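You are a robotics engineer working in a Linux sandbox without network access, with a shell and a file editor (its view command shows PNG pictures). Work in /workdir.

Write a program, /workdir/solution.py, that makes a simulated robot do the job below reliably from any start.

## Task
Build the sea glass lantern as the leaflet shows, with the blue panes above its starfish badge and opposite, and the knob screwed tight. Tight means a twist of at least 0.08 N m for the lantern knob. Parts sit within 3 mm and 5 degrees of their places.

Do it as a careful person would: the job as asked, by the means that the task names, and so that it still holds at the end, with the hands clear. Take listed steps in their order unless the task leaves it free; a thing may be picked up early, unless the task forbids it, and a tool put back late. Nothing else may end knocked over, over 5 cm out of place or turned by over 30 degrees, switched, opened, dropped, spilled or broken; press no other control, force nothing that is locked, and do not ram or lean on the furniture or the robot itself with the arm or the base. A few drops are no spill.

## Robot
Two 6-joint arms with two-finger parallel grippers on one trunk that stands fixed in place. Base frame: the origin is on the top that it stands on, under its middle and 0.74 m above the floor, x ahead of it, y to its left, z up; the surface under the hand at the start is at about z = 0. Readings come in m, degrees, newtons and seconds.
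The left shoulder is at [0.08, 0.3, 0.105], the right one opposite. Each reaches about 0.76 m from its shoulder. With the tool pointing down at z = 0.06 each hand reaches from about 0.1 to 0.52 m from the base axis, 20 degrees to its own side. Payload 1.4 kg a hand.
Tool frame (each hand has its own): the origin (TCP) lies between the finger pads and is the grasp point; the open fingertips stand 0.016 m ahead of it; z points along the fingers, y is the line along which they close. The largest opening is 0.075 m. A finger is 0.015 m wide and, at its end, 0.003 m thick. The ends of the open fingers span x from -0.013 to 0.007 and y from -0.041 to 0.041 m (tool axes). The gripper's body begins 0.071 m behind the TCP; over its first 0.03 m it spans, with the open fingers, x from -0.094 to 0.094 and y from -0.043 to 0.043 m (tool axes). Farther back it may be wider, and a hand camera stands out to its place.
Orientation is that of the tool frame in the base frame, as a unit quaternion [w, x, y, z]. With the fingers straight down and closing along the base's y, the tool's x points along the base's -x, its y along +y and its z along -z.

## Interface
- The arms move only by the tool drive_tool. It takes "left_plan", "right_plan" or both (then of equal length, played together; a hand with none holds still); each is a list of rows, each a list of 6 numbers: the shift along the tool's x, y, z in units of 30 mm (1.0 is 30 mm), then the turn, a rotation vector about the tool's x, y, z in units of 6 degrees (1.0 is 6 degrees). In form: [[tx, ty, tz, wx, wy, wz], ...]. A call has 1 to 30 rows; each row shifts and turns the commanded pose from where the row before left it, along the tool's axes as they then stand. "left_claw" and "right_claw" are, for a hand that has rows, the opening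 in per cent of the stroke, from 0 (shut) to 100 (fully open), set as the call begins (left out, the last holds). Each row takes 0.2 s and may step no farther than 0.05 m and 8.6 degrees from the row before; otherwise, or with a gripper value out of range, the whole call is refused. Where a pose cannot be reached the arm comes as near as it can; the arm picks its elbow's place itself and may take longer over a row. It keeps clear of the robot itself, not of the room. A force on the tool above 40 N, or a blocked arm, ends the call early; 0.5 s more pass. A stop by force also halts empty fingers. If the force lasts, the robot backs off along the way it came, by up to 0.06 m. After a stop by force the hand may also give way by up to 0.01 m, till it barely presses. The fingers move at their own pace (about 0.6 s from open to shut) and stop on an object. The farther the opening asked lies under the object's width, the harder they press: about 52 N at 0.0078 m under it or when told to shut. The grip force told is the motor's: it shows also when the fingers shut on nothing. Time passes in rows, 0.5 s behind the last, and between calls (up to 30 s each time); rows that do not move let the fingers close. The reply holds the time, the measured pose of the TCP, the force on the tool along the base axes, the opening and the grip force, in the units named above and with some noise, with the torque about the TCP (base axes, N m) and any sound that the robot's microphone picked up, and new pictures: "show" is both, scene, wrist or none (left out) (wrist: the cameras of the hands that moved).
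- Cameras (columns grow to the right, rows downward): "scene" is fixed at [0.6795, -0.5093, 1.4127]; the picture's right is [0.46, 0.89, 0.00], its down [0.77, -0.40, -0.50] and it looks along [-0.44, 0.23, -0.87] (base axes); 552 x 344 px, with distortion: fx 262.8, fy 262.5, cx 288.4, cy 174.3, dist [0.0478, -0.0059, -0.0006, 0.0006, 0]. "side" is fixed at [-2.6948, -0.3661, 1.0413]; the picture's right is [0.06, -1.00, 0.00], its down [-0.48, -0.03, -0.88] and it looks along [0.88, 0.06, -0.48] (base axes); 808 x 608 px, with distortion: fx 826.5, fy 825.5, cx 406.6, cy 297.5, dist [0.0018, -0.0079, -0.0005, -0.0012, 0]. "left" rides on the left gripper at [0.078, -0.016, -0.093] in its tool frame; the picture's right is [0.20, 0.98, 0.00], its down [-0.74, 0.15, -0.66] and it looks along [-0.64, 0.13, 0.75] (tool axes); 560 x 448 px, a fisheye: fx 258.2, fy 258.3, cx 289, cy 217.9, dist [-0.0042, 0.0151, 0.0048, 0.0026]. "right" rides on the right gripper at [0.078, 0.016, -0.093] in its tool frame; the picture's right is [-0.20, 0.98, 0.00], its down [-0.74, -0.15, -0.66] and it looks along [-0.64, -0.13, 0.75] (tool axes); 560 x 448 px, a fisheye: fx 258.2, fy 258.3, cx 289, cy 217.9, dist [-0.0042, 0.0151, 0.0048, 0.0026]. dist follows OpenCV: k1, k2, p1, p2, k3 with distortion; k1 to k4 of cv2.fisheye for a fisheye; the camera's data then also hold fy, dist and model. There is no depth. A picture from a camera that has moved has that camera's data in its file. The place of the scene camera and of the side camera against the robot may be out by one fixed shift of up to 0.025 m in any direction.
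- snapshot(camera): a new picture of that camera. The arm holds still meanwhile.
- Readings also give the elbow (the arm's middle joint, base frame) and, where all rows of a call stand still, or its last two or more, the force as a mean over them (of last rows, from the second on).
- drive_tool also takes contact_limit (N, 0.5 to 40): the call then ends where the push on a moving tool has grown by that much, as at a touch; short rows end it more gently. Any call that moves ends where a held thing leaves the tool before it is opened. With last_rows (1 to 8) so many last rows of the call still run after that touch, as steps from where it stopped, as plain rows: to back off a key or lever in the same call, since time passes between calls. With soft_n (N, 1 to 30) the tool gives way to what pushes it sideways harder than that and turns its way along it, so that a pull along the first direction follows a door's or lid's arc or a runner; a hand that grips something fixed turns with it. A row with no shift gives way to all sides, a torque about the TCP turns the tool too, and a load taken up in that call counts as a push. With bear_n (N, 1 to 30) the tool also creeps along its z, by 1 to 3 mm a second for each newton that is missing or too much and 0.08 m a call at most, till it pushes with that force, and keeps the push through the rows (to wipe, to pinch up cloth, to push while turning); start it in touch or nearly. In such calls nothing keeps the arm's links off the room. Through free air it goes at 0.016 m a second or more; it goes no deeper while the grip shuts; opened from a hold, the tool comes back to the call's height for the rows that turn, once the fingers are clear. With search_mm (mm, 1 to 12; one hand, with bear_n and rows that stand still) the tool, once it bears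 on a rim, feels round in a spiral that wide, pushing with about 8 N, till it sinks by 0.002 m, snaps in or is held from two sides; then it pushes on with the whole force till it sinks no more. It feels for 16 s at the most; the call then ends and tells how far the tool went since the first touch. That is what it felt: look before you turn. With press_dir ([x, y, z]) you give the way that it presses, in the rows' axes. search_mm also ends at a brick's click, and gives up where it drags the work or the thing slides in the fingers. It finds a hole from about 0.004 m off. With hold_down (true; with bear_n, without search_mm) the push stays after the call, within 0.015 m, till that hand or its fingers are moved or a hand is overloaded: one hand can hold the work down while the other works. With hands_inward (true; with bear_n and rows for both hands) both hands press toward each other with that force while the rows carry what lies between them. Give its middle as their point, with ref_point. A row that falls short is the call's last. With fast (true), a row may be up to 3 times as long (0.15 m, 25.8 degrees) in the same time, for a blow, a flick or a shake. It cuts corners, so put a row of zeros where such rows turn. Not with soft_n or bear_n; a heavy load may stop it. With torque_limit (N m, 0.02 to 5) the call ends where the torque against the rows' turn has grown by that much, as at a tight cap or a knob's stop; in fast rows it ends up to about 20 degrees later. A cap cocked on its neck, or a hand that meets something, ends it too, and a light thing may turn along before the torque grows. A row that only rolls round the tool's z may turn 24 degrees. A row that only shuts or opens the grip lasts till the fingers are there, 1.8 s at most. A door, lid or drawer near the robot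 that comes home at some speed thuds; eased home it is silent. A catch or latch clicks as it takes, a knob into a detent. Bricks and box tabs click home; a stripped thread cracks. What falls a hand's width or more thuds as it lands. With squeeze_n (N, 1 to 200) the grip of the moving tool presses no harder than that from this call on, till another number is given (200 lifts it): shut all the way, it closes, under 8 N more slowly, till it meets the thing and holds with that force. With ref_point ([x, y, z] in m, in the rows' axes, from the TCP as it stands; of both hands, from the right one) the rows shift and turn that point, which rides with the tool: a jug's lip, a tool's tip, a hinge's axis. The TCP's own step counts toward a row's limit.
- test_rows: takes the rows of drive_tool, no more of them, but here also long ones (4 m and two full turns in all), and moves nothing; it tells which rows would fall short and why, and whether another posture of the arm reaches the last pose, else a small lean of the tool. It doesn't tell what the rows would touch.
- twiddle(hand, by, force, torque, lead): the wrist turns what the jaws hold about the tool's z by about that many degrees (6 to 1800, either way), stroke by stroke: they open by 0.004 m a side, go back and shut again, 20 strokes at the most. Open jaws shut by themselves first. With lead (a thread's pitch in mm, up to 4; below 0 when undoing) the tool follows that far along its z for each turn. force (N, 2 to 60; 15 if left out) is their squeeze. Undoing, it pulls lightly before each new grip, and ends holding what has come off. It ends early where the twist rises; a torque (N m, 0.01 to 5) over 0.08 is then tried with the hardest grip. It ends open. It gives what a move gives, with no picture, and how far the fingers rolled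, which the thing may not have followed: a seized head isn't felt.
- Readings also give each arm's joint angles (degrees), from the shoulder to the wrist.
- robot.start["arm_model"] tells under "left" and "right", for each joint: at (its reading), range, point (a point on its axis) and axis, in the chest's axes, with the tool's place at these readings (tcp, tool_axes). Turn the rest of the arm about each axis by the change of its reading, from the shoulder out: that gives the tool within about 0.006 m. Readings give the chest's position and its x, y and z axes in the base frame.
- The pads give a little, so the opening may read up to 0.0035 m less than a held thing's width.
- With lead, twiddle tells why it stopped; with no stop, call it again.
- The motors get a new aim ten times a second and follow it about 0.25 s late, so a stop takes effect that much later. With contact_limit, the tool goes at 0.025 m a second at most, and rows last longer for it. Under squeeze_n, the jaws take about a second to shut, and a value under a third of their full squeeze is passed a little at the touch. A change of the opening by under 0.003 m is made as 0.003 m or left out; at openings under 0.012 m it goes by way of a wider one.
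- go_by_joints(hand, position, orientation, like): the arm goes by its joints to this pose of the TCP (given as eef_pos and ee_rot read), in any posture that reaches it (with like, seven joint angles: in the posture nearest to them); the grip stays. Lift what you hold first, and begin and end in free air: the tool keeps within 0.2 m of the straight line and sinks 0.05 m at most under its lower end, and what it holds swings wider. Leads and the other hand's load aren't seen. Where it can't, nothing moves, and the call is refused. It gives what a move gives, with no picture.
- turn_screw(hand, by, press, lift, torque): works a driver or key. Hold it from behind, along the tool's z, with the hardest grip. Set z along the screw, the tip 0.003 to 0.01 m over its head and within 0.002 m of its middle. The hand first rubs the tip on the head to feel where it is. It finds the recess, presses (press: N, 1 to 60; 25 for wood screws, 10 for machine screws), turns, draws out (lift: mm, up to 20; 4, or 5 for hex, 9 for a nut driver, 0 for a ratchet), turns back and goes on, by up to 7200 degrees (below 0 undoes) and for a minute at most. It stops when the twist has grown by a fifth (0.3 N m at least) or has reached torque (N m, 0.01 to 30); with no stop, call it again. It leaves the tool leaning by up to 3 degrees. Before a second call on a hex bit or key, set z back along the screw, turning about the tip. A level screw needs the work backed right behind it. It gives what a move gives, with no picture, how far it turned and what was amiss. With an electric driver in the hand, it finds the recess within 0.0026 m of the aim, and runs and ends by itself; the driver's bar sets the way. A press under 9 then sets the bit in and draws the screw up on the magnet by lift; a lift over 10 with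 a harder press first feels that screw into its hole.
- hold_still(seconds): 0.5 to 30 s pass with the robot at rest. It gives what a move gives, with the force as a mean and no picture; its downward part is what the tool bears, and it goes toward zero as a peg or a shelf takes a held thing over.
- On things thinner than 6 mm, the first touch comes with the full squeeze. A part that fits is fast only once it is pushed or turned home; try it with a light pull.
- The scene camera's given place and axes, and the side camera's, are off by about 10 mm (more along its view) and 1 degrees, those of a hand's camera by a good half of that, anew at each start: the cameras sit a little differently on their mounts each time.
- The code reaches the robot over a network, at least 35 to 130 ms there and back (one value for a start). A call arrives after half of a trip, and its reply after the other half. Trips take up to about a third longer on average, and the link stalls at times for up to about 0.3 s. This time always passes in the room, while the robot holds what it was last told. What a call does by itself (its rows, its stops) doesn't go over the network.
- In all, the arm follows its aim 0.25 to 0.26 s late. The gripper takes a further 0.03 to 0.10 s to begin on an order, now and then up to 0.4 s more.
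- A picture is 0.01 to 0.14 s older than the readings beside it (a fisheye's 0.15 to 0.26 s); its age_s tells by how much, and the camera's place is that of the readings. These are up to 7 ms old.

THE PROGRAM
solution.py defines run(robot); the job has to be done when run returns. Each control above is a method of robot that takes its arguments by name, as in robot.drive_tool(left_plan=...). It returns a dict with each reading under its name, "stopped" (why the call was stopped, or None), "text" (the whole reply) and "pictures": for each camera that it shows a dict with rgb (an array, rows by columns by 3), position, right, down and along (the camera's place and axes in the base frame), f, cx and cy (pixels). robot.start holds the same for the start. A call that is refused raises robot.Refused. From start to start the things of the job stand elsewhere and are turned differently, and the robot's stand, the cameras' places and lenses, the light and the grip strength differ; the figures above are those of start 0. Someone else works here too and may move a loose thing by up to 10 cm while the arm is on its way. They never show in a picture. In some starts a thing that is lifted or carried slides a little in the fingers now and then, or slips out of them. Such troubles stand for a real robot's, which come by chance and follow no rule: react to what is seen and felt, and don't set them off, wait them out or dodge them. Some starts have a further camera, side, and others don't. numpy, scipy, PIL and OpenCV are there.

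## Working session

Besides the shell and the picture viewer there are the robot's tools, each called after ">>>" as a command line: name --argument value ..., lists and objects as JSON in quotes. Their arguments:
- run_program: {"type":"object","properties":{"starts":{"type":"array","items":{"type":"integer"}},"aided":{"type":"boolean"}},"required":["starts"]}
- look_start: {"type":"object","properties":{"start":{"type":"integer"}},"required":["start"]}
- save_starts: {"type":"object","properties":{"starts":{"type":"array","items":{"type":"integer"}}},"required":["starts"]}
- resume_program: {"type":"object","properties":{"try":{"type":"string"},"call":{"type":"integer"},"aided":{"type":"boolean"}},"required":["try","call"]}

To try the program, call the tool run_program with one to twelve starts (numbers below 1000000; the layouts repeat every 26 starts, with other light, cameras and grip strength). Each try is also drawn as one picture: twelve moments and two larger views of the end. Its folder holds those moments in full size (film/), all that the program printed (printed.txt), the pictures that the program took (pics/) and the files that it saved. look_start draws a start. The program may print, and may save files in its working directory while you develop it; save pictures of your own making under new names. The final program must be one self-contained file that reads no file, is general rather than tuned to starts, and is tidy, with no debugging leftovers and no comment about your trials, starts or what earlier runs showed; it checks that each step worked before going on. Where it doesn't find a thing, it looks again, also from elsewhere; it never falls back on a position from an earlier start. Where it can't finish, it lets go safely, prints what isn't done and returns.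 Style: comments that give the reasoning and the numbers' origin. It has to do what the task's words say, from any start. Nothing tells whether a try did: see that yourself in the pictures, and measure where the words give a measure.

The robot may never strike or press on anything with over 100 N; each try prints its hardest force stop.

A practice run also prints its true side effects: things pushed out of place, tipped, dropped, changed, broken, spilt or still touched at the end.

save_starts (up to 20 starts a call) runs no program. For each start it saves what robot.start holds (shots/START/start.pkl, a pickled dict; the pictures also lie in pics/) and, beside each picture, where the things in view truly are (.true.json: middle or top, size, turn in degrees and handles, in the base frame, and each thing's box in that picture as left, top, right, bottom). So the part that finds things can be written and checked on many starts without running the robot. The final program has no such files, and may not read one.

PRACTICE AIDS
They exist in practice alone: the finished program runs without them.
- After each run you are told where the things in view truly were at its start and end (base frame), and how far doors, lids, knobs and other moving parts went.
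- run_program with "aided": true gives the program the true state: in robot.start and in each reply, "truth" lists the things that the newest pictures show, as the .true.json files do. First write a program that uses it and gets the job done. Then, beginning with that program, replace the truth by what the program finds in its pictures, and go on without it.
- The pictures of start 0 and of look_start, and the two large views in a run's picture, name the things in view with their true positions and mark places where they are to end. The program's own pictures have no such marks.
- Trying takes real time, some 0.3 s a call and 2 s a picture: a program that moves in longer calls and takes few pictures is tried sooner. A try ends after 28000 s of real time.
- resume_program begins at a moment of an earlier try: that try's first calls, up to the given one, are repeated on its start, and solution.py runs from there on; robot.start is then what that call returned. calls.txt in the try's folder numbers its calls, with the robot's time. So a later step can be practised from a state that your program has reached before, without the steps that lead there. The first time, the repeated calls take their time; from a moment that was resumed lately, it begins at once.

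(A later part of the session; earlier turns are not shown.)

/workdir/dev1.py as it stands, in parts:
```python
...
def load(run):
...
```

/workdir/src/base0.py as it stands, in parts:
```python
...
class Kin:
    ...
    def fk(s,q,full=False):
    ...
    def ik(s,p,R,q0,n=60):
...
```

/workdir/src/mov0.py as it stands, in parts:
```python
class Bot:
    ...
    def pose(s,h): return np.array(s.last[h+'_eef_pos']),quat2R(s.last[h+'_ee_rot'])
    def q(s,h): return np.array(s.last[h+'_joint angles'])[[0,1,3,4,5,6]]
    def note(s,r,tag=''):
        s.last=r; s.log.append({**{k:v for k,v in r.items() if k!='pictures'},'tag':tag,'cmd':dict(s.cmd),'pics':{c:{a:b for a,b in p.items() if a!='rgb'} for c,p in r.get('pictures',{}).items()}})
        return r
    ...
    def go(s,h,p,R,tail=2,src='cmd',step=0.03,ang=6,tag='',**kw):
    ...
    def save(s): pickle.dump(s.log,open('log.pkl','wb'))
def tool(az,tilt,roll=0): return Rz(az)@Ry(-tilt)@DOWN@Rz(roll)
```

```bash
cd /workdir; cat > src/e3.py <<'E'
def run(robot):
    b=Bot(robot)
    h='right';k=b.kin[h]
    import builtins
    pr=builtins.print
    global print
    print=lambda *a,**k:None
    rng=np.random.default_rng(0)
    b.go(h,[0.36,-0.28,0.2],tool(10,25),tag='up',right_claw=0)
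    for p,R in (([0.40,-0.17,0.16],tool(30,45)),([0.30,-0.30,0.12],tool(0,5))):
        b.go(h,p,R,tail=0,tag='arrive')
        for s in (0.5,0.5,2,5): b.note(robot.hold_still(seconds=s),'hold')
        q0,e=k.ik(np.array(p),R,b.q(h))
        seq=list(np.arange(1,7)*0.2)+list(1.2-np.arange(1,13)*0.2)+list(-1.2+np.arange(1,7)*0.2)
        for d in seq:
            b.go(h,*k.fk(q0+d),tail=0,tag='ramp')
        for i in range(25):
            b.go(h,*k.fk(q0+rng.uniform(-1.2,1.2,6)),tail=i%3,tag='rand%d'%(i%3))
    for p,R in (([0.28,-0.36,0.05],tool(0,0)),([0.33,-0.42,0.05],tool(-20,45))):
        b.go(h,p,R,tag='above')
        for z in list(np.arange(0.03,-0.015,-0.003)):
            r=b.go(h,[p[0],p[1],z],R,tail=2,tag='press')
            if abs(r[h+'_ft_force'][2])>25 or r['stopped']: break
        for dx,dy in((.004,0),(.008,0),(.012,0),(.016,0),(0,0),(0,.004),(0,.008),(0,.012),(0,.016),(0,0)):
            b.go(h,[p[0]+dx,p[1]+dy,z+0.002],R,tail=2,tag='slide')
        b.go(h,[p[0],p[1],0.08],R,tag='above')
    b.save()
E
cat src/base0.py src/mov0.py src/e3.py > solution.py
```

```text
(no output)
```

>>> run_program --starts '[1,2]'

```text
start 1: the program ran to its end; ended at 166 s after 150 calls; force stops 1, the hardest at 52 N; side effects: none; picture: runs/006_start1/film.png
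truly, at the start (base frame, m): lantern post middle [0.587, -0.454, 0.069], turned -45.0 degrees; lantern post middle [0.626, -0.414, 0.069], turned -45.0 degrees; lantern post middle [0.666, -0.375, 0.069], turned -45.0 degrees; lantern post middle [0.706, -0.335, 0.069], turned -45.0 degrees; blue mosaic pane middle [0.255, 0.122, 0.055], turned -44.0 degrees; green mosaic pane middle [0.138, 0.001, 0.055], turned -44.0 degrees; green mosaic pane middle [0.216, 0.081, 0.055], turned -44.0 degrees; blue mosaic pane middle [0.177, 0.041, 0.055], turned -44.0 degrees; brass candle holder middle [0.213, -0.059, 0.019], turned -44.0 degrees; battery candle middle [0.265, -0.11, 0.037], turned -44.0 degrees; lantern top frame middle [0.322, 0.002, 0.013], turned -44.0 degrees; lantern roof middle [0.576, -0.265, 0.039], turned -45.0 degrees; lantern knob middle [0.5, -0.325, 0.024], turned -1.0 degrees; lantern base middle [0.398, -0.175, 0.019], turned -45.0 degrees; lantern post board middle [0.578, -0.327, 0.012], turned -45.0 degrees; lantern pane board middle [0.249, 0.01, 0.011], turned -44.0 degrees
truly, at the end (base frame, m): lantern post middle [0.587, -0.454, 0.069], turned -45.0 degrees; lantern post middle [0.626, -0.414, 0.069], turned -45.0 degrees; lantern post middle [0.666, -0.375, 0.069], turned -45.0 degrees; lantern post middle [0.706, -0.335, 0.069], turned -45.0 degrees; blue mosaic pane middle [0.255, 0.122, 0.055], turned -44.0 degrees; green mosaic pane middle [0.138, 0.001, 0.055], turned -44.0 degrees; green mosaic pane middle [0.216, 0.081, 0.055], turned -44.0 degrees; blue mosaic pane middle [0.177, 0.041, 0.055], turned -44.0 degrees; brass candle holder middle [0.213, -0.059, 0.019], turned -44.0 degrees; battery candle middle [0.265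, -0.11, 0.037], turned -44.0 degrees; lantern top frame middle [0.322, 0.002, 0.013], turned -44.0 degrees; lantern roof middle [0.576, -0.265, 0.039], turned -45.0 degrees; lantern knob middle [0.5, -0.325, 0.024], turned -1.0 degrees; lantern base middle [0.398, -0.175, 0.019], turned -45.0 degrees; lantern post board middle [0.578, -0.327, 0.012], turned -45.0 degrees; lantern pane board middle [0.249, 0.01, 0.011], turned -44.0 degrees

start 2: the program ran to its end; ended at 178 s after 152 calls; force stops 2, the hardest at 47 N; side effects: none; picture: runs/006_start2/film.png
truly, at the start (base frame, m): lantern post middle [0.587, -0.454, 0.069], turned -45.0 degrees; lantern post middle [0.626, -0.414, 0.069], turned -45.0 degrees; lantern post middle [0.666, -0.375, 0.069], turned -45.0 degrees; lantern post middle [0.706, -0.335, 0.069], turned -45.0 degrees; blue mosaic pane middle [0.253, 0.117, 0.055], turned -45.0 degrees; green mosaic pane middle [0.134, -0.001, 0.055], turned -45.0 degrees; green mosaic pane middle [0.214, 0.078, 0.055], turned -45.0 degrees; blue mosaic pane middle [0.174, 0.038, 0.055], turned -45.0 degrees; battery candle middle [0.229, -0.136, 0.037], turned 149.0 degrees; lantern top frame middle [0.319, -0.004, 0.013], turned -45.0 degrees; lantern roof middle [0.576, -0.265, 0.039], turned -45.0 degrees; lantern knob middle [0.449, -0.337, 0.024], turned -103.0 degrees; lantern base middle [0.398, -0.175, 0.019], turned -45.0 degrees; lantern post board middle [0.578, -0.327, 0.012], turned -45.0 degrees; lantern pane board middle [0.246, 0.006, 0.011], turned -45.0 degrees; lantern leaflet middle [0.636, -0.037, 0.133], turned -48.0 degrees
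truly, at the end (base frame, m): lantern post middle [0.587, -0.454, 0.069], turned -45.0 degrees; lantern post middle [0.626, -0.414, 0.069], turned -45.0 degrees; lantern post middle [0.666, -0.375, 0.069], turned -45.0 degrees; lantern post middle [0.706, -0.335, 0.069], turned -45.0 degrees; blue mosaic pane middle [0.253, 0.117, 0.055], turned -45.0 degrees; green mosaic pane middle [0.134, -0.001, 0.055], turned -45.0 degrees; green mosaic pane middle [0.214, 0.078, 0.055], turned -45.0 degrees; blue mosaic pane middle [0.174, 0.038, 0.055], turned -45.0 degrees; battery candle middle [0.229, -0.136, 0.037], turned 149.0 degrees; lantern top frame middle [0.319, -0.004, 0.013], turned -45.0 degrees; lantern roof middle [0.576, -0.265, 0.039], turned -45.0 degrees; lantern knob middle [0.449, -0.337, 0.024], turned -103.0 degrees; lantern base middle [0.398, -0.175, 0.019], turned -45.0 degrees; lantern pane board middle [0.246, 0.006, 0.011], turned -45.0 degrees; lantern post board middle [0.578, -0.327, 0.012], turned -45.0 degrees; lantern leaflet middle [0.636, -0.037, 0.133], turned -48.0 degrees
```

```bash
cd /workdir; cat > t.py <<'E'
import sys
exec(open('src/base0.py').read())
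np.set_printoptions(precision=2,suppress=True,linewidth=190)
s=int(sys.argv[1])
st=pickle.load(open(f'shots/{s}/start.pkl','rb'))
k=Kin(st['arm_model']['right'],np.array(st['chest position']))
log=pickle.load(open(f'runs/006_start{s}/log.pkl','rb'))
h='right'
for l in log:
    q=np.array(l[h+'_joint angles'])[[0,1,3,4,5,6]]
    p,R=l['cmd'][h]
    qc,e=k.ik(p,R,q)
    print('%-7s'%l['tag'],'%.1f'%l['time'],'q',q,'lag',qc-q,'dp',(p-l[h+'_eef_pos'])*1e3,'F',np.array(l[h+'_ft_force']),l['stopped'] or '')
E
python t.py 1
```

```text
up      2.0 q [ 2.8 -5.  93.2 67.6 87.2 -5.8] lag [ 0.33 -0.08 -0.13 -0.44 -0.09 -0.43] dp [1.8 1.7 1.1] F [ 2.4 -0.3  3.2] 
arrive  3.6 q [ 18.1  -9.9 114.4  33.2  82.1  -7.7] lag [ 0.03  0.09 -0.04 -2.14 -0.46 -0.75] dp [6.9 3.5 4.6] F [3.3 0.8 1.9] 
hold    4.7 q [ 18.1  -9.9 114.5  31.4  82.   -7.9] lag [ 0.03  0.09 -0.14 -0.34 -0.36 -0.55] dp [1.4 1.6 1.6] F [ 1.7 -0.7  1. ] 
hold    5.8 q [ 18.1  -9.9 114.5  31.4  82.   -7.9] lag [ 0.03  0.09 -0.14 -0.34 -0.36 -0.55] dp [1.4 1.6 1.6] F [2.8 0.3 0.9] 
hold    8.4 q [ 18.1  -9.9 114.6  31.4  82.   -8. ] lag [ 0.03  0.09 -0.24 -0.34 -0.36 -0.45] dp [1.5 1.6 1.7] F [0.6 0.4 0.6] 
hold    14.0 q [ 18.1  -9.9 114.6  31.4  82.   -8. ] lag [ 0.03  0.09 -0.24 -0.34 -0.36 -0.45] dp [1.6 1.6 1.8] F [0.6 1.  1.6] 
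ramp    14.8 q [ 18.3  -9.8 114.6  31.4  82.   -7.9] lag [ 0.03  0.19 -0.04 -0.14 -0.16 -0.35] dp [ 0.6   0.79 -0.86] F [ 0.4 -1.2  1. ] 
ramp    15.6 q [ 18.3  -9.7 114.7  31.4  82.   -8. ] lag [ 0.23  0.29  0.07  0.06  0.05 -0.05] dp [-0.81  1.17 -2.6 ] F [-0.2  0.3  0.7] 
ramp    16.4 q [ 18.4  -9.3 114.8  31.4  82.   -7.9] lag [0.33 0.09 0.16 0.26 0.24 0.05] dp [-1.85  0.83 -2.53] F [-0.2 -1.1  0.6] 
ramp    17.2 q [ 18.7  -9.1 115.2  31.4  82.1  -7.9] lag [ 0.23  0.09 -0.04  0.46  0.35  0.25] dp [-1.51 -0.23 -1.63] F [-1.5 -1.4 -1.1] 
ramp    18.1 q [ 19.1  -8.9 115.2  31.5  82.4  -7.8] lag [0.03 0.09 0.16 0.56 0.24 0.35] dp [-2.49 -0.91 -2.92] F [-1.4 -0.6  1.4] 
ramp    18.9 q [ 19.1  -8.7 115.6  31.6  82.3  -7.7] lag [ 0.23  0.09 -0.04  0.66  0.54  0.45] dp [-2.6  -0.5  -2.28] F [-0.9 -1.4 -0.1] 
ramp    19.7 q [ 19.1  -8.8 115.5  31.7  82.4  -7.7] lag [ 0.03 -0.01 -0.14  0.36  0.25  0.25] dp [-0.69 -0.61  0.38] F [ 2.5  0.5 -0.3] 
ramp    20.4 q [ 19.1  -8.8 115.1  31.7  82.4  -7.7] lag [-0.17 -0.21  0.06  0.16  0.05  0.05] dp [-0.21 -1.53  0.37] F [ 1.6  0.  -0.7] 
ramp    21.2 q [ 18.8  -8.9 115.   31.7  82.3  -7.8] lag [-0.07 -0.31 -0.03 -0.04 -0.05 -0.05] dp [ 0.25 -0.57  1.47] F [-0.6  0.4 -1.8] 
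ramp    22.0 q [ 18.5  -9.3 114.9  31.7  82.2  -7.8] lag [ 0.03 -0.11 -0.14 -0.23 -0.15 -0.25] dp [0.99 0.77 2.  ] F [ 0.9  1.8 -0.2] 
ramp    22.9 q [ 18.2  -9.4 114.8  31.7  81.9  -7.8] lag [ 0.13 -0.21 -0.24 -0.44 -0.06 -0.45] dp [1.6  1.09 3.84] F [ 0.1 -0.7 -2.7] 
ramp    23.7 q [ 18.2  -9.6 114.5  31.6  81.9  -8. ] lag [-0.07 -0.21 -0.14 -0.54 -0.26 -0.45] dp [2.39 0.5  4.01] F [ 0.8  0.6 -1.2] 
ramp    24.5 q [ 17.9  -9.8 114.4  31.4  81.7  -8. ] lag [ 0.03 -0.21 -0.24 -0.54 -0.26 -0.65] dp [1.96 1.29 3.69] F [-0.6  0.2 -1.5] 
ramp    25.3 q [ 17.9 -10.  114.1  31.3  81.7  -8. ] lag [-0.17 -0.21 -0.14 -0.64 -0.46 -0.85] dp [2.09 0.76 3.7 ] F [ 0.6  1.8 -1.3] 
ramp    26.1 q [ 17.6 -10.2 114.   31.   81.5  -8.6] lag [-0.07 -0.21 -0.24 -0.54 -0.46 -0.45] dp [2.21 1.41 4.32] F [-0.4  0.2 -2.4] 
ramp    26.9 q [ 17.4 -10.6 114.   30.8  81.4  -8.6] lag [-0.07 -0.01 -0.44 -0.54 -0.56 -0.65] dp [2.89 1.35 4.37] F [-0.1  0.9 -1.6] 
ramp    27.7 q [ 16.9 -10.6 113.7  30.6  80.7  -9. ] lag [ 0.23 -0.21 -0.34 -0.54 -0.06 -0.45] dp [2.15 1.77 4.23] F [-1.   0.6 -2.7] 
ramp    28.5 q [ 17.  -10.8 113.2  30.5  80.6  -9. ] lag [-0.07 -0.21 -0.04 -0.64 -0.16 -0.65] dp [1.98 0.48 3.41] F [-0.8  0.  -2.2] 
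ramp    29.3 q [ 17.  -10.9 113.5  30.3  80.6  -9. ] lag [ 0.13  0.09 -0.14 -0.24  0.05 -0.45] dp [1.05 0.67 0.63] F [-0.7 -0.3 -2.3] 
ramp    30.1 q [ 17.1 -10.9 113.7  30.3  80.6  -9. ] lag [ 0.23  0.29 -0.14 -0.04  0.24 -0.25] dp [ 0.59  1.05 -0.63] F [1.3 0.6 1.6] 
ramp    30.9 q [ 17.5 -10.5 113.8  30.3  80.8  -9. ] lag [ 0.03  0.09 -0.04  0.16  0.24 -0.05] dp [ 0.01 -0.69 -1.18] F [-1.8 -0.8 -1. ] 
ramp    31.7 q [ 17.7 -10.5 114.1  30.3  80.8  -9. ] lag [ 0.03  0.29 -0.14  0.36  0.45  0.15] dp [ 0.09 -0.94 -2.1 ] F [ 0.2 -0.2  1.5] 
ramp    32.5 q [ 17.8 -10.1 114.2  30.3  81.   -8.9] lag [ 0.13  0.09 -0.04  0.56  0.44  0.25] dp [-1.74 -0.71 -1.91] F [-1.8 -1.7  0.8] 
ramp    33.3 q [ 17.9 -10.1 114.5  30.3  81.1  -8.9] lag [ 0.23  0.29 -0.14  0.76  0.54  0.45] dp [-1.81 -0.5  -2.39] F [-1.2  0.   0.4] 
rand0   34.0 q [ 18.3 -10.1 113.3  30.4  81.7  -8.1] lag [ 0.16 -0.26 -0.04 -0.5   0.7   0.64] dp [ 1.56 -0.01  2.63] F [ 0.6 -0.6 -2.1] 
rand1   35.0 q [ 18.2  -9.6 114.7  31.2  81.8  -9.1] lag [ 0.19  0.34 -0.23  0.91  0.6  -0.54] dp [-1.41 -1.54 -3.16] F [0.1 0.2 1.3] 
rand2   36.2 q [ 18.8 -10.9 115.   30.8  81.9  -8.9] lag [ 0.19 -0.03 -0.08 -0.52  0.62  0.55] dp [1.83 0.1  1.17] F [2.8 0.9 2.5] 
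rand0   37.0 q [ 17.5 -10.  113.5  30.6  81.8  -8.8] lag [ 0.15  0.   -0.27 -0.44  0.25  0.7 ] dp [2.03 1.66 2.91] F [-3.9 -0.8 -1.9] 
rand1   38.0 q [ 18.4 -10.1 115.6  31.4  82.   -8.5] lag [ 0.01  0.01 -0.04  0.82  0.09  0.41] dp [-2.76 -1.06 -1.52] F [1.8 0.6 1.3] 
rand2   39.2 q [ 18.6 -10.  113.6  31.5  81.8  -8.6] lag [-0.02 -0.08 -0.11  0.09 -0.09 -0.31] dp [0.1  0.02 0.68] F [-0.4 -1.2 -1.9] 
rand0   40.0 q [ 18.1  -9.  115.2  31.5  81.8  -8.6] lag [-0.    0.12  0.21 -0.78  0.02 -0.28] dp [ 1.79  0.39 -0.64] F [-0.8 -0.1  1.6] 
rand1   41.0 q [ 18.4 -10.2 114.4  31.3  81.8  -8.5] lag [-0.04 -0.   -0.3   0.7  -0.81  0.34] dp [-2.09  1.32  0.73] F [ 0.2 -0.8 -2.5] 
rand2   42.1 q [ 17.   -9.1 115.1  30.8  82.   -8.9] lag [ 0.13  0.09 -0.05 -0.36  0.55 -0.61] dp [ 1.93 -1.18 -0.24] F [0.1 0.6 1.4] 
rand0   43.0 q [ 17.7 -10.6 114.8  30.8  81.7  -9. ] lag [ 0.04 -0.05 -0.56  0.97 -0.7  -0.53] dp [-1.79  1.39  2.08] F [-0.2 -0.8 -2.5] 
rand1   44.0 q [ 17.7 -10.5 113.5  31.1  81.3  -8.8] lag [ 0.2  -0.04 -0.12  0.16 -0.14  0.76] dp [-1.49  2.02  0.51] F [-2.9 -0.9 -1.8] 
rand2   45.2 q [ 17.2  -8.9 114.1  30.5  81.4  -8.1] lag [ 0.21  0.15 -0.06 -0.38  0.55  0.67] dp [1.2  0.71 0.09] F [-0.1  1.2  1.6] 
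rand0   46.0 q [ 17.8  -8.8 114.3  30.5  81.6  -8. ] lag [0.19 0.08 0.06 0.38 0.33 0.74] dp [-2.17  0.17 -1.88] F [-1.  -0.4  0.8] 
rand1   47.0 q [ 19.1  -9.9 115.   30.5  81.5  -8. ] lag [ 0.11 -0.01 -0.02  0.56  0.22  0.23] dp [-2.07 -0.02 -1.2 ] F [ 0.9 -0.3  0. ] 
rand2   48.2 q [ 17.7  -9.6 115.   31.3  80.8  -8. ] lag [ 0.23  0.35 -0.13  0.8  -0.08  0.1 ] dp [-2.68  0.87 -2.71] F [-1.4  0.3 -0.3] 
rand0   49.1 q [ 18.9  -9.  113.7  31.3  81.9  -7.8] lag [ 0.26  0.31 -0.5   0.64  0.9   0.45] dp [ 0.05 -0.57 -0.37] F [-2.7 -2.2 -2.4] 
rand1   50.1 q [ 17.3  -8.8 115.3  31.4  82.   -8.4] lag [-0.01  0.12 -0.    0.44 -0.4  -0.69] dp [-1.8  -0.09 -1.57] F [-3.3 -0.4 -1.7] 
rand2   51.2 q [ 18.7  -8.8 114.3  31.3  81.8  -7.9] lag [ 0.16  0.   -0.5  -0.14 -0.29  0.48] dp [1.37 2.9  3.7 ] F [-1.3 -0.9 -2.4] 
rand0   52.0 q [ 17.2  -9.  114.4  30.6  82.   -8.9] lag [-0.17 -0.26  0.24 -0.67  0.17 -0.71] dp [ 2.17 -1.74  1.5 ] F [3.1 2.1 1.8] 
rand1   53.0 q [ 18.7  -9.7 115.4  30.4  82.1  -9.1] lag [ 0.05 -0.08 -0.01 -0.38  0.36 -0.39] dp [ 1.96 -0.92  1.47] F [3.3 0.8 2.3] 
rand2   54.2 q [ 18.   -9.8 115.6  30.5  81.7  -9.1] lag [-0.24 -0.18 -0.12  0.71 -0.63  0.03] dp [-2.68 -0.43 -0.06] F [2.4 2.  2.1] 
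rand0   55.0 q [ 18.9 -10.4 113.9  30.5  81.7  -9. ] lag [ 0.16 -0.07 -0.44  0.06  0.15  0.68] dp [0.89 1.62 3.64] F [-0.4 -1.1 -2.8] 
rand1   56.0 q [ 18.8 -10.  114.1  30.5  81.9  -8.8] lag [ 0.07  0.33 -0.24  0.35  0.51  0.65] dp [ 0.06 -0.57 -1.47] F [0.4 1.3 0.9] 
rand2   57.1 q [ 19.  -10.1 114.6  30.5  81.9  -8.9] lag [ 0.23 -0.03 -0.11  0.79  0.58 -0.4 ] dp [-1.74 -1.48 -0.77] F [3.3 0.9 2. ] 
rand0   57.9 q [ 17.8  -9.2 113.8  31.   81.7  -8.5] lag [ 0.11  0.37 -0.53  0.84 -0.26  0.84] dp [-1.78  1.7  -0.17] F [-3.6 -0.7 -2.4] 
arrive  60.3 q [  0.   -2.4 107.3  68.9  89.2  -0.7] lag [ 0.01  0.38 -0.26  1.07  0.8   0.71] dp [-3.5 -2.2 -0.4] F [-1.5  0.2  0. ] 
hold    61.4 q [  0.1  -2.1 107.2  69.5  89.4  -0.5] lag [-0.09  0.08 -0.16  0.47  0.6   0.51] dp [-1.1 -1.8  0.4] F [-2.6 -0.5 -2.1] 
hold    62.5 q [  0.1  -2.1 107.2  69.5  89.4  -0.5] lag [-0.09  0.08 -0.16  0.47  0.6   0.51] dp [-1.2 -1.8  0.3] F [-3.  -0.2 -1.8] 
hold    65.0 q [  0.1  -2.1 107.2  69.5  89.4  -0.5] lag [-0.09  0.08 -0.16  0.47  0.6   0.51] dp [-1.3 -1.8  0.2] F [-2.7  0.1 -1.6] 
hold    70.6 q [  0.1  -2.1 107.1  69.5  89.4  -0.5] lag [-0.09  0.08 -0.06  0.47  0.6   0.51] dp [-1.5 -1.8  0.1] F [-1.7  0.5 -0.9] 
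ramp    71.4 q [  0.2  -2.  107.2  69.8  89.6  -0.5] lag [0.01 0.18 0.04 0.37 0.6  0.71] dp [-1.67 -1.09 -0.88] F [-2.7  0.5 -0.7] 
ramp    72.2 q [  0.3  -1.9 107.5  69.9  89.8  -0.5] lag [ 0.11  0.28 -0.06  0.47  0.6   0.91] dp [-1.45 -0.5  -0.53] F [-0.1 -0.4  1.1] 
ramp    73.0 q [  0.4  -1.7 107.7  70.   89.9   0.1] lag [ 0.21  0.28 -0.06  0.57  0.7   0.51] dp [-2.23 -0.72 -0.35] F [0.  0.5 0.4] 
ramp    73.8 q [  0.6  -1.6 108.1  70.2  90.1   0.3] lag [ 0.21  0.38 -0.26  0.57  0.7   0.51] dp [-1.63 -1.05 -0.36] F [-1.5  0.   0.7] 
ramp    74.6 q [  0.9  -1.4 108.2  70.5  90.3   0.4] lag [ 0.11  0.38 -0.16  0.47  0.7   0.61] dp [-1.43 -1.19 -0.43] F [-1.4 -0.3  0.4] 
ramp    75.3 q [  0.9  -1.  108.3  70.7  90.4   0.5] lag [ 0.31  0.18 -0.06  0.47  0.8   0.71] dp [-1.64 -0.55 -0.18] F [-0.4 -1.3  1.3] 
ramp    76.2 q [  0.9  -1.  108.3  70.7  90.4   0.5] lag [ 0.11 -0.02 -0.26  0.27  0.6   0.51] dp [-0.13 -0.99  1.07] F [-0.6 -1.  -1.4] 
ramp    76.9 q [  0.7  -1.1 108.2  70.6  90.4   0.5] lag [ 0.11 -0.12 -0.36  0.17  0.4   0.31] dp [ 1.17 -0.55  2.04] F [ 0.1 -0.7 -2.8] 
ramp    77.7 q [  0.4  -1.3 107.9  70.6  90.3   0.4] lag [ 0.21 -0.12 -0.26 -0.03  0.3   0.21] dp [ 1.37 -0.22  1.15] F [-0.3  0.5 -1.7] 
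ramp    78.5 q [  0.3  -1.4 107.8  70.5  90.2   0.4] lag [ 0.11 -0.22 -0.36 -0.13  0.2   0.01] dp [ 2.05 -0.4   1.97] F [ 0.3 -0.2 -2.4] 
ramp    79.3 q [  0.2  -1.8 107.5  70.3  90.2   0.4] lag [ 0.01 -0.02 -0.26 -0.13  0.   -0.19] dp [ 1.63 -0.09  0.82] F [ 2.2  0.8 -0.5] 
ramp    80.1 q [  0.1  -2.  107.4  70.2  90.2   0.4] lag [-0.09 -0.02 -0.36 -0.23 -0.2  -0.39] dp [ 2.1 -0.2  1.2] F [-0.3  0.9 -1.2] 
ramp    80.9 q [ -0.2  -2.  107.   70.1  90.    0.1] lag [ 0.01 -0.22 -0.16 -0.33 -0.2  -0.29] dp [2.06 0.78 1.4 ] F [-0.9  1.2 -1.3] 
ramp    81.7 q [ -0.5  -2.4 106.9  69.9  89.7  -0.2] lag [ 0.11 -0.02 -0.26 -0.33 -0.1  -0.19] dp [2.11 0.66 1.03] F [ 1.3  1.  -1.2] 
ramp    82.4 q [ -0.5  -2.3 106.6  69.7  89.8  -0.2] lag [-0.09 -0.32 -0.16 -0.33 -0.4  -0.39] dp [2.35 0.02 1.88] F [-0.4  0.3 -1.6] 
ramp    83.2 q [ -0.7  -2.7 106.6  69.5  89.5  -0.4] lag [-0.09 -0.12 -0.36 -0.33 -0.3  -0.39] dp [2.58 0.26 1.85] F [ 0.2  0.3 -1.2] 
ramp    84.0 q [ -1.   -3.  106.3  69.2  89.2  -0.6] lag [ 0.01 -0.02 -0.26 -0.23 -0.19 -0.39] dp [2.2  0.1  1.35] F [ 0.9  0.5 -0.4] 
ramp    84.9 q [ -1.2  -2.9 106.   69.1  89.   -0.8] lag [ 0.01 -0.32 -0.16 -0.33 -0.2  -0.39] dp [1.81 0.33 1.77] F [-1.5  0.8 -2.1] 
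ramp    85.7 q [ -0.9  -3.1 106.1  68.9  89.1  -0.8] lag [-0.09  0.08 -0.06  0.07 -0.1  -0.19] dp [-0.   -0.3  -0.25] F [-1.   0.1  1.5] 
ramp    86.5 q [ -0.9  -3.  106.2  68.9  89.1  -0.7] lag [ 0.11  0.18  0.04  0.27  0.1  -0.09] dp [-1.42  0.36 -0.85] F [0.1 0.  1.8] 
ramp    87.3 q [ -0.7  -2.8 106.5  68.9  89.2  -0.7] lag [ 0.11  0.18 -0.06  0.47  0.2   0.11] dp [-1.75 -0.18 -0.62] F [-0.5 -1.2  1.3] 
ramp    88.1 q [ -0.7  -2.6 106.6  69.   89.2  -0.7] lag [0.31 0.18 0.04 0.57 0.4  0.31] dp [-2.59  0.26 -0.87] F [-1.   1.   1.2] 
ramp    88.9 q [ -0.4  -2.5 106.9  69.2  89.2  -0.7] lag [ 0.21  0.28 -0.06  0.57  0.6   0.51] dp [-2.34 -0.02 -0.6 ] F [ 0.4 -0.7  2.1] 
ramp    89.6 q [ -0.1  -2.4 107.2  69.3  89.5  -0.6] lag [ 0.11  0.38 -0.16  0.67  0.5   0.61] dp [-2.  -0.9 -0.5] F [ 1.3 -0.6  1.5] 
rand0   90.4 q [ -1.   -2.3 106.4  69.8  89.5  -0.2] lag [-0.17 -0.04 -0.37  0.54 -0.04  0.7 ] dp [-0.73 -0.03  1.68] F [-3.2  1.5 -1.7] 
rand1   91.4 q [  0.8  -2.8 107.9  69.2  89.4  -0.2] lag [ 0.27 -0.11  0.02 -0.28  0.32  0.04] dp [1.4  0.17 0.23] F [ 3.2 -0.4  1.4] 
rand2   92.6 q [  0.   -1.2 107.9  69.2  89.4   0.2] lag [-0.02  0.33 -0.2   0.31  0.05  0.68] dp [-0.44  0.36 -0.19] F [-0.5  0.6 -0.2] 
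rand0   93.4 q [  0.7  -1.6 106.8  70.5  89.4  -0.2] lag [ 0.22 -0.39 -0.13  0.66  0.16 -0.55] dp [-2.35 -0.13  2.4 ] F [ 0.1 -0.6 -1.7] 
rand1   94.4 q [  0.8  -1.3 107.4  70.8  90.4   0.1] lag [0.12 0.03 0.05 0.27 0.63 0.51] dp [-1.24 -0.89 -0.07] F [-0.2 -0.5  1.1] 
rand2   95.6 q [  1.   -2.6 106.6  70.5  90.3  -0.2] lag [-0.13 -0.02 -0.42 -0.12  0.22 -0.59] dp [ 2.28 -1.35  1.88] F [ 0.5 -0.2 -2.4] 
rand0   96.4 q [ -0.2  -1.2 107.1  70.5  89.7  -0.1] lag [-0.04  0.17  0.09 -0.34 -0.43  0.17] dp [ 0.89  1.23 -1.36] F [-0.3  0.9  1.6] 
rand1   97.4 q [  0.1  -2.7 108.   70.3  89.4   0.3] lag [-0.04 -0.3   0.2  -0.16 -0.58  0.36] dp [-0.11  1.97  0.24] F [ 2.7 -1.   1.9] 
rand2   98.5 q [  1.   -1.9 106.8  69.5  89.7  -0.2] lag [ 0.15  0.1  -0.19 -0.28  0.72 -0.52] dp [ 2.11 -1.95 -0.05] F [-4.1  0.4 -2.1] 
rand0   99.3 q [  0.3  -1.8 107.9  69.4  89.7  -0.1] lag [-0.11  0.03  0.25 -0.46  0.3   0.7 ] dp [ 0.83 -0.87 -1.59] F [0.2 0.1 2. ] 
rand1   100.4 q [ -0.7  -2.4 106.4  70.   89.5  -0.2] lag [-0.07  0.11 -0.41  0.51 -0.49 -0.04] dp [-0.37  1.1   1.69] F [-0.3  1.  -1.6] 
rand2   101.6 q [  0.7  -2.3 108.1  70.3  90.2  -0.3] lag [ 0.2   0.22 -0.07  0.31  0.8  -0.58] dp [-1.02 -1.93 -0.62] F [ 2.  -0.9  0.7] 
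rand0   102.3 q [ -1.   -2.9 108.   70.3  90.1  -0.5] lag [-0.02 -0.15 -0.07 -0.01 -0.1  -0.3 ] dp [ 0.18 -0.19  0.8 ] F [1.9 0.8 0.9] 
rand1   103.3 q [  0.1  -2.7 107.8  70.2  90.   -0.3] lag [ 0.32  0.25 -0.25 -0.32  0.02  1.01] dp [ 2.68  2.01 -0.09] F [-2.1 -0.4 -1.1] 
rand2   104.5 q [ -1.2  -1.8 106.4  70.5  90.    0.5] lag [ 0.23 -0.03 -0.08  0.21 -0.02  0.68] dp [-0.35  1.48  0.38] F [-2.7  0.  -2.1] 
rand0   105.4 q [ -0.8  -1.3 107.9  70.2  90.2   0.4] lag [ 0.05  0.39 -0.14 -0.27  0.56 -0.14] dp [ 1.69 -1.74 -1.39] F [ 0.  -0.8  1. ] 
rand1   106.4 q [  0.2  -1.2 106.2  70.5  90.    0.1] lag [ 0.18  0.18 -0.2   0.27 -0.28 -0.51] dp [-0.52  1.17  0.07] F [-2.6 -1.1 -2.6] 
rand2   107.6 q [  1.2  -1.3 106.9  70.1  90.4  -0.4] lag [-0.01 -0.04  0.11 -0.31  0.51 -0.58] dp [ 0.63 -2.   -0.6 ] F [ 2.9 -0.3  1.4] 
rand0   108.4 q [  0.3  -1.4 107.9  69.7  90.3  -0.4] lag [ 0.21  0.08 -0.14 -0.15  0.42 -0.25] dp [ 1.12 -0.89  0.33] F [2.4 0.8 0.9] 
rand1   109.3 q [ -0.5  -2.  107.2  69.5  90.   -0.6] lag [ 0.18 -0.21 -0.06 -0.46 -0.22 -0.59] dp [2.17 0.72 1.03] F [-1.1  0.5 -1.1] 
rand2   110.5 q [  0.6  -1.5 106.6  69.8  90.3   0.6] lag [-0.    0.33 -0.42  0.66  0.48  0.57] dp [-0.68 -0.97  0.8 ] F [-3.4 -1.6 -3.1] 
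rand0   111.3 q [  0.7  -2.1 108.2  70.6  90.2   0.6] lag [ 0.13 -0.1  -0.01  0.51 -0.19  0.02] dp [-2.32  0.75  0.71] F [ 3.1 -0.3  1.3] 
rand1   112.3 q [  1.   -2.  108.   70.6  90.    0.6] lag [ 0.   -0.07 -0.09 -0.14 -0.49  0.05] dp [1.16 1.59 0.49] F [-2.  -1.2 -1.9] 
rand2   113.5 q [  0.   -2.9 106.9  69.2  89.9   0.2] lag [ 0.18 -0.09 -0.12 -0.25  0.05 -0.36] dp [1.67 0.66 0.63] F [2.3 0.3 1. ] 
rand0   114.4 q [ -0.3  -2.  106.5  70.3  90.1   0.3] lag [ 0.12  0.19 -0.36  0.71  0.35  0.49] dp [-1.15 -0.15  0.75] F [-3.6  0.4 -2.5] 
above   116.2 q [-12.8   2.3 119.6  58.3  90.2 -12.2] lag [ 0.    0.09 -0.11 -0.18 -0.2  -0.59] dp [ 1.1 -0.3 -0.2] F [-0.3  1.3  0.6] 
press   117.4 q [-12.8   3.9 122.6  53.7  90.2 -12.3] lag [ 0.    0.08  0.05 -0.33 -0.2  -0.49] dp [ 1.  -0.2 -1.1] F [-0.2 -0.2  1.6] 
press   118.6 q [-12.8   4.2 123.   52.9  90.2 -12.3] lag [ 0.    0.05  0.1  -0.25 -0.2  -0.49] dp [ 0.4  0.  -0.8] F [-0.7 -0.7  2. ] 
press   119.8 q [-12.8   4.6 123.4  52.2  90.2 -12.3] lag [ 0.   -0.07  0.14 -0.27 -0.2  -0.49] dp [ 0.3  0.  -0.6] F [-0.2 -0.4  1.8] 
press   121.0 q [-12.9   4.8 123.9  51.4  90.2 -12.3] lag [ 0.1   0.02  0.07 -0.2  -0.2  -0.49] dp [ 0.7  0.3 -0.7] F [ 0.6 -0.2  1.5] 
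press   122.2 q [-12.9   5.1 124.2  50.7  90.2 -12.3] lag [ 0.1   0.02  0.2  -0.22 -0.2  -0.49] dp [ 0.1  0.3 -0.8] F [ 0.3 -0.4  1.7] 
press   123.4 q [-12.8   5.5 124.6  50.1  90.2 -12.3] lag [ 0.   -0.07  0.22 -0.35 -0.2  -0.49] dp [ 0.5 -0.1 -0.7] F [ 1.6 -1.2  5.1] 
press   124.6 q [-12.8   5.6 124.7  50.   90.2 -12.3] lag [ 0.    0.14  0.53 -0.97 -0.2  -0.49] dp [ 0.7 -0.1 -3.2] F [ 2.7 -0.2 14.7] 
press   125.8 q [-12.8   5.6 124.9  49.9  90.2 -12.3] lag [ 0.    0.47  0.73 -1.6  -0.2  -0.49] dp [ 1.5  0.  -5.4] F [ 3.3  0.9 22.4] 
press   126.9 q [-12.8   5.7 125.2  49.8  90.2 -12.3] lag [ 0.    0.7   0.83 -2.23 -0.2  -0.49] dp [ 3.2 -0.7 -6.8] F [ 3.7  0.2 27.3] 
slide   128.1 q [-12.6   6.2 124.3  50.4  90.2 -12.3] lag [-0.01  0.78  0.56 -2.24 -0.2  -0.31] dp [ 4.7 -0.6 -6.4] F [ 1.   0.3 23.1] 
slide   129.3 q [-12.4   7.2 123.3  51.3  90.4 -12.3] lag [-0.03  0.58  0.64 -3.02 -0.4  -0.13] dp [ 8.1 -0.8 -6.8] F [-0.9 -0.2 22. ] 
slide   130.5 q [-12.3   7.9 122.6  52.   90.5 -12.2] lag [ 0.04  0.67  0.4  -3.58 -0.5  -0.05] dp [11.7 -0.8 -6.9] F [-1.9  0.4 20.7] 
slide   131.7 q [-12.1   8.8 121.8  52.8  90.7 -12.2] lag [ 0.01  0.57  0.27 -4.24 -0.7   0.12] dp [15.  -1.1 -7.1] F [-3.1 -1.  17. ] 
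slide   132.9 q [-12.7   5.6 124.9  49.9  90.5 -12.4] lag [-0.1   0.58  0.87 -1.85 -0.5  -0.39] dp [ 2.   0.4 -6.2] F [ 3.7  3.1 22.4] 
slide   134.1 q [-12.    5.4 125.2  49.7  90.8 -12.3] lag [ 0.03  0.6   0.77 -1.67 -0.8   0.33] dp [ 1.8  2.7 -6. ] F [ 3.5 -1.6 21.8] 
slide   135.2 q [-11.3   5.4 125.2  49.6  91.8 -11.9] lag [ 0.16  0.43  0.95 -1.59 -1.8   0.77] dp [ 1.3  6.2 -6.2] F [ 2.6 -1.5 21.7] 
slide   136.4 q [-10.5   5.2 125.6  49.4  92.8 -11.5] lag [ 0.2   0.48  0.73 -1.41 -2.8   1.21] dp [ 2.2  9.6 -5.6] F [ 3.2 -3.2 21.8] 
slide   137.6 q [ -9.6   5.1 125.8  49.2  93.9 -11.1] lag [ 0.14  0.44  0.68 -1.22 -3.9   1.65] dp [ 2.  13.2 -5.6] F [ 2.6 -3.8 22.5] 
slide   138.8 q [-12.5   5.6 125.1  49.8  90.7 -12.4] lag [-0.3   0.58  0.67 -1.75 -0.7  -0.39] dp [ 2.1  0.3 -6. ] F [ 2.1  3.7 24.3] 
above   140.4 q [-12.8   0.9 114.6  64.7  90.4 -12.4] lag [ 0.   -0.2  -0.42  0.42 -0.4  -0.39] dp [0.5 0.8 2.2] F [ 0.7  1.4 -1.9] 
above   143.2 q [-25.6 -21.2 148.4   8.3  86.5  -4.4] lag [ 0.01  0.28 -0.27 -0.38 -0.45  0.44] dp [2.4 0.6 0.9] F [ 1.2 -0.1  1.7] 
press   144.4 q [-25.5 -18.6 151.7   2.3  86.5  -4.3] lag [-0.09  0.48 -0.19 -0.56 -0.44  0.34] dp [ 2.6 -0.1  0.3] F [ 0.6 -1.   1.2] 
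press   145.6 q [-25.5 -17.9 152.    1.5  86.4  -4.3] lag [-0.09  0.27 -0.01 -0.72 -0.35  0.34] dp [ 2.4 -0.1  0.8] F [-1.2  0.7  0.6] 
press   146.7 q [-25.6 -17.2 152.3   0.4  86.4  -4.3] lag [ 0.01  0.08  0.16 -0.6  -0.34  0.34] dp [1.3 0.7 0.1] F [-0.4  0.2  2.6] 
press   147.9 q [-25.6 -16.5 152.8  -0.7  86.4  -4.4] lag [ 0.01 -0.09  0.13 -0.5  -0.34  0.45] dp [1.4 0.7 0.7] F [ 0.1 -0.1  1.6] 
press   149.1 q [-25.5 -16.1 153.4  -1.8  86.4  -4.4] lag [-0.09  0.05 -0.01 -0.4  -0.35  0.44] dp [1.5 0.2 0.8] F [-0.5 -0.4  3.1] 
press   150.3 q [-25.5 -15.9 153.6  -2.1  86.4  -4.3] lag [-0.09  0.42  0.24 -1.12 -0.34  0.35] dp [ 2.   0.  -0.8] F [-5.8  2.6 11.6] 
press   151.5 q [-25.7 -15.5 154.   -2.6  86.4  -4.4] lag [ 0.11  0.61  0.28 -1.65 -0.34  0.45] dp [ 3.2  0.4 -0.8] F [-11.3   6.1  19.8] 
press   152.6 q [-25.6 -15.8 154.   -3.2  86.7  -4.5] lag [ 0.01  1.51  0.72 -2.1  -0.64  0.55] dp [ 1.4  2.3 -6.5] F [-11.1   5.1  13.5] stopped in row 3 (right hand): the force on the tool passed its limit at 52 N (the readings are from after the stop); the commanded pose is now the measured one
slide   153.7 q [-25.3 -15.2 153.   -1.9  87.   -4.5] lag [ 0.18  1.5   0.76 -3.04 -0.62  0.88] dp [ 4.4  1.4 -4.3] F [-12.9   4.5  14.4] 
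slide   154.9 q [-24.7 -14.2 152.3  -1.6  87.6  -4.4] lag [ 0.03  1.47  0.78 -3.66 -0.9   1.09] dp [ 6.5  1.  -3.2] F [-14.7   4.   16.1] 
slide   156.1 q [-24.4 -13.2 151.6  -1.5  87.9  -4.3] lag [ 0.16  1.44  0.78 -4.05 -0.89  1.3 ] dp [ 8.1  1.1 -2.1] F [-13.1   5.2  16.9] 
slide   157.3 q [-24.  -12.2 150.9  -1.7  88.2  -4.1] lag [ 0.18  1.39  0.78 -4.11 -0.89  1.4 ] dp [ 8.6  1.2 -1.7] F [-14.9   4.8  17.6] 
slide   158.5 q [-25.4 -15.4 153.6  -3.3  87.   -4.2] lag [-0.19  0.71  0.83 -1.3  -0.94  0.25] dp [-0.6  2.6 -5.3] F [ 3.9 -1.1  1.1] 
slide   159.7 q [-24.7 -15.8 153.9  -3.1  87.1  -4.1] lag [ 0.11  0.63  0.86 -1.4  -0.34  0.85] dp [-0.7  2.7 -5.4] F [ 2.7 -3.1  0.3] 
slide   160.9 q [-23.7 -16.3 154.2  -2.9  87.5  -3.5] lag [ 0.12  0.67  0.87 -1.49 -0.03  0.97] dp [-0.7  2.  -5.2] F [ 2.5 -1.5 -0.4] 
slide   162.1 q [-22.6 -17.  154.4  -2.3  88.2  -2.7] lag [ 0.05  0.92  0.97 -1.96 -0.    0.9 ] dp [ 0.4  0.8 -5.2] F [ 1.8 -1.8 -0.5] 
slide   163.2 q [-21.6 -17.5 154.7  -2.   88.8  -2. ] lag [ 0.09  0.99  0.95 -2.13  0.14  0.94] dp [ 0.5  0.6 -5.1] F [ 2.6 -2.  -0.3] 
slide   164.4 q [-25.4 -16.2 153.6  -1.3  84.7  -2.9] lag [-0.19  1.51  0.83 -3.3   1.36 -1.05] dp [ 1.3 -7.1 -4.7] F [-10.3   8.9  14.4] 
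above   166.0 q [-25.4 -23.9 141.7  17.9  86.1  -3.6] lag [-0.19  0.12  0.87 -1.55 -0.04 -0.35] dp [ 0.7 -1.7 -2.4] F [ 0.2  0.9 -2.9] 
```

```bash
cd /workdir; df -h . | tail -1; cat > src/e4.py <<'E'
def run(robot):
    b=Bot(robot)
    h='right'
    global print
    print=lambda *a,**k:None
    def P(az,r,z): return [0.06+r*np.cos(np.radians(az)),-0.3+r*np.sin(np.radians(az)),z]
    p=b.pose(h)[0]; az=np.degrees(np.arctan2(p[1]+0.3,p[0]-0.06))
    b.go(h,P(az,0.26,0.185),tool(az,15),tail=0,right_claw=10)
    while az<-30:
        az+=25; b.go(h,P(az,0.26,0.185),tool(az,15),tail=0)
    for az,r,z,t,ro in ((-15,.22,.18,12,0),(25,.24,.18,12,0),(65,.22,.18,12,0),(45,.33,.21,28,20),(15,.33,.21,28,0),(-10,.38,.21,28,-20)):
        b.go(h,P(az,r,z),tool(az,t,ro),tail=3,show='wrist',tag='survey')
    b.save()
E
cat src/base0.py src/mov0.py src/e4.py > solution.py
```

```text
/dev/vda        252G  1.7G   80G   3% /
```

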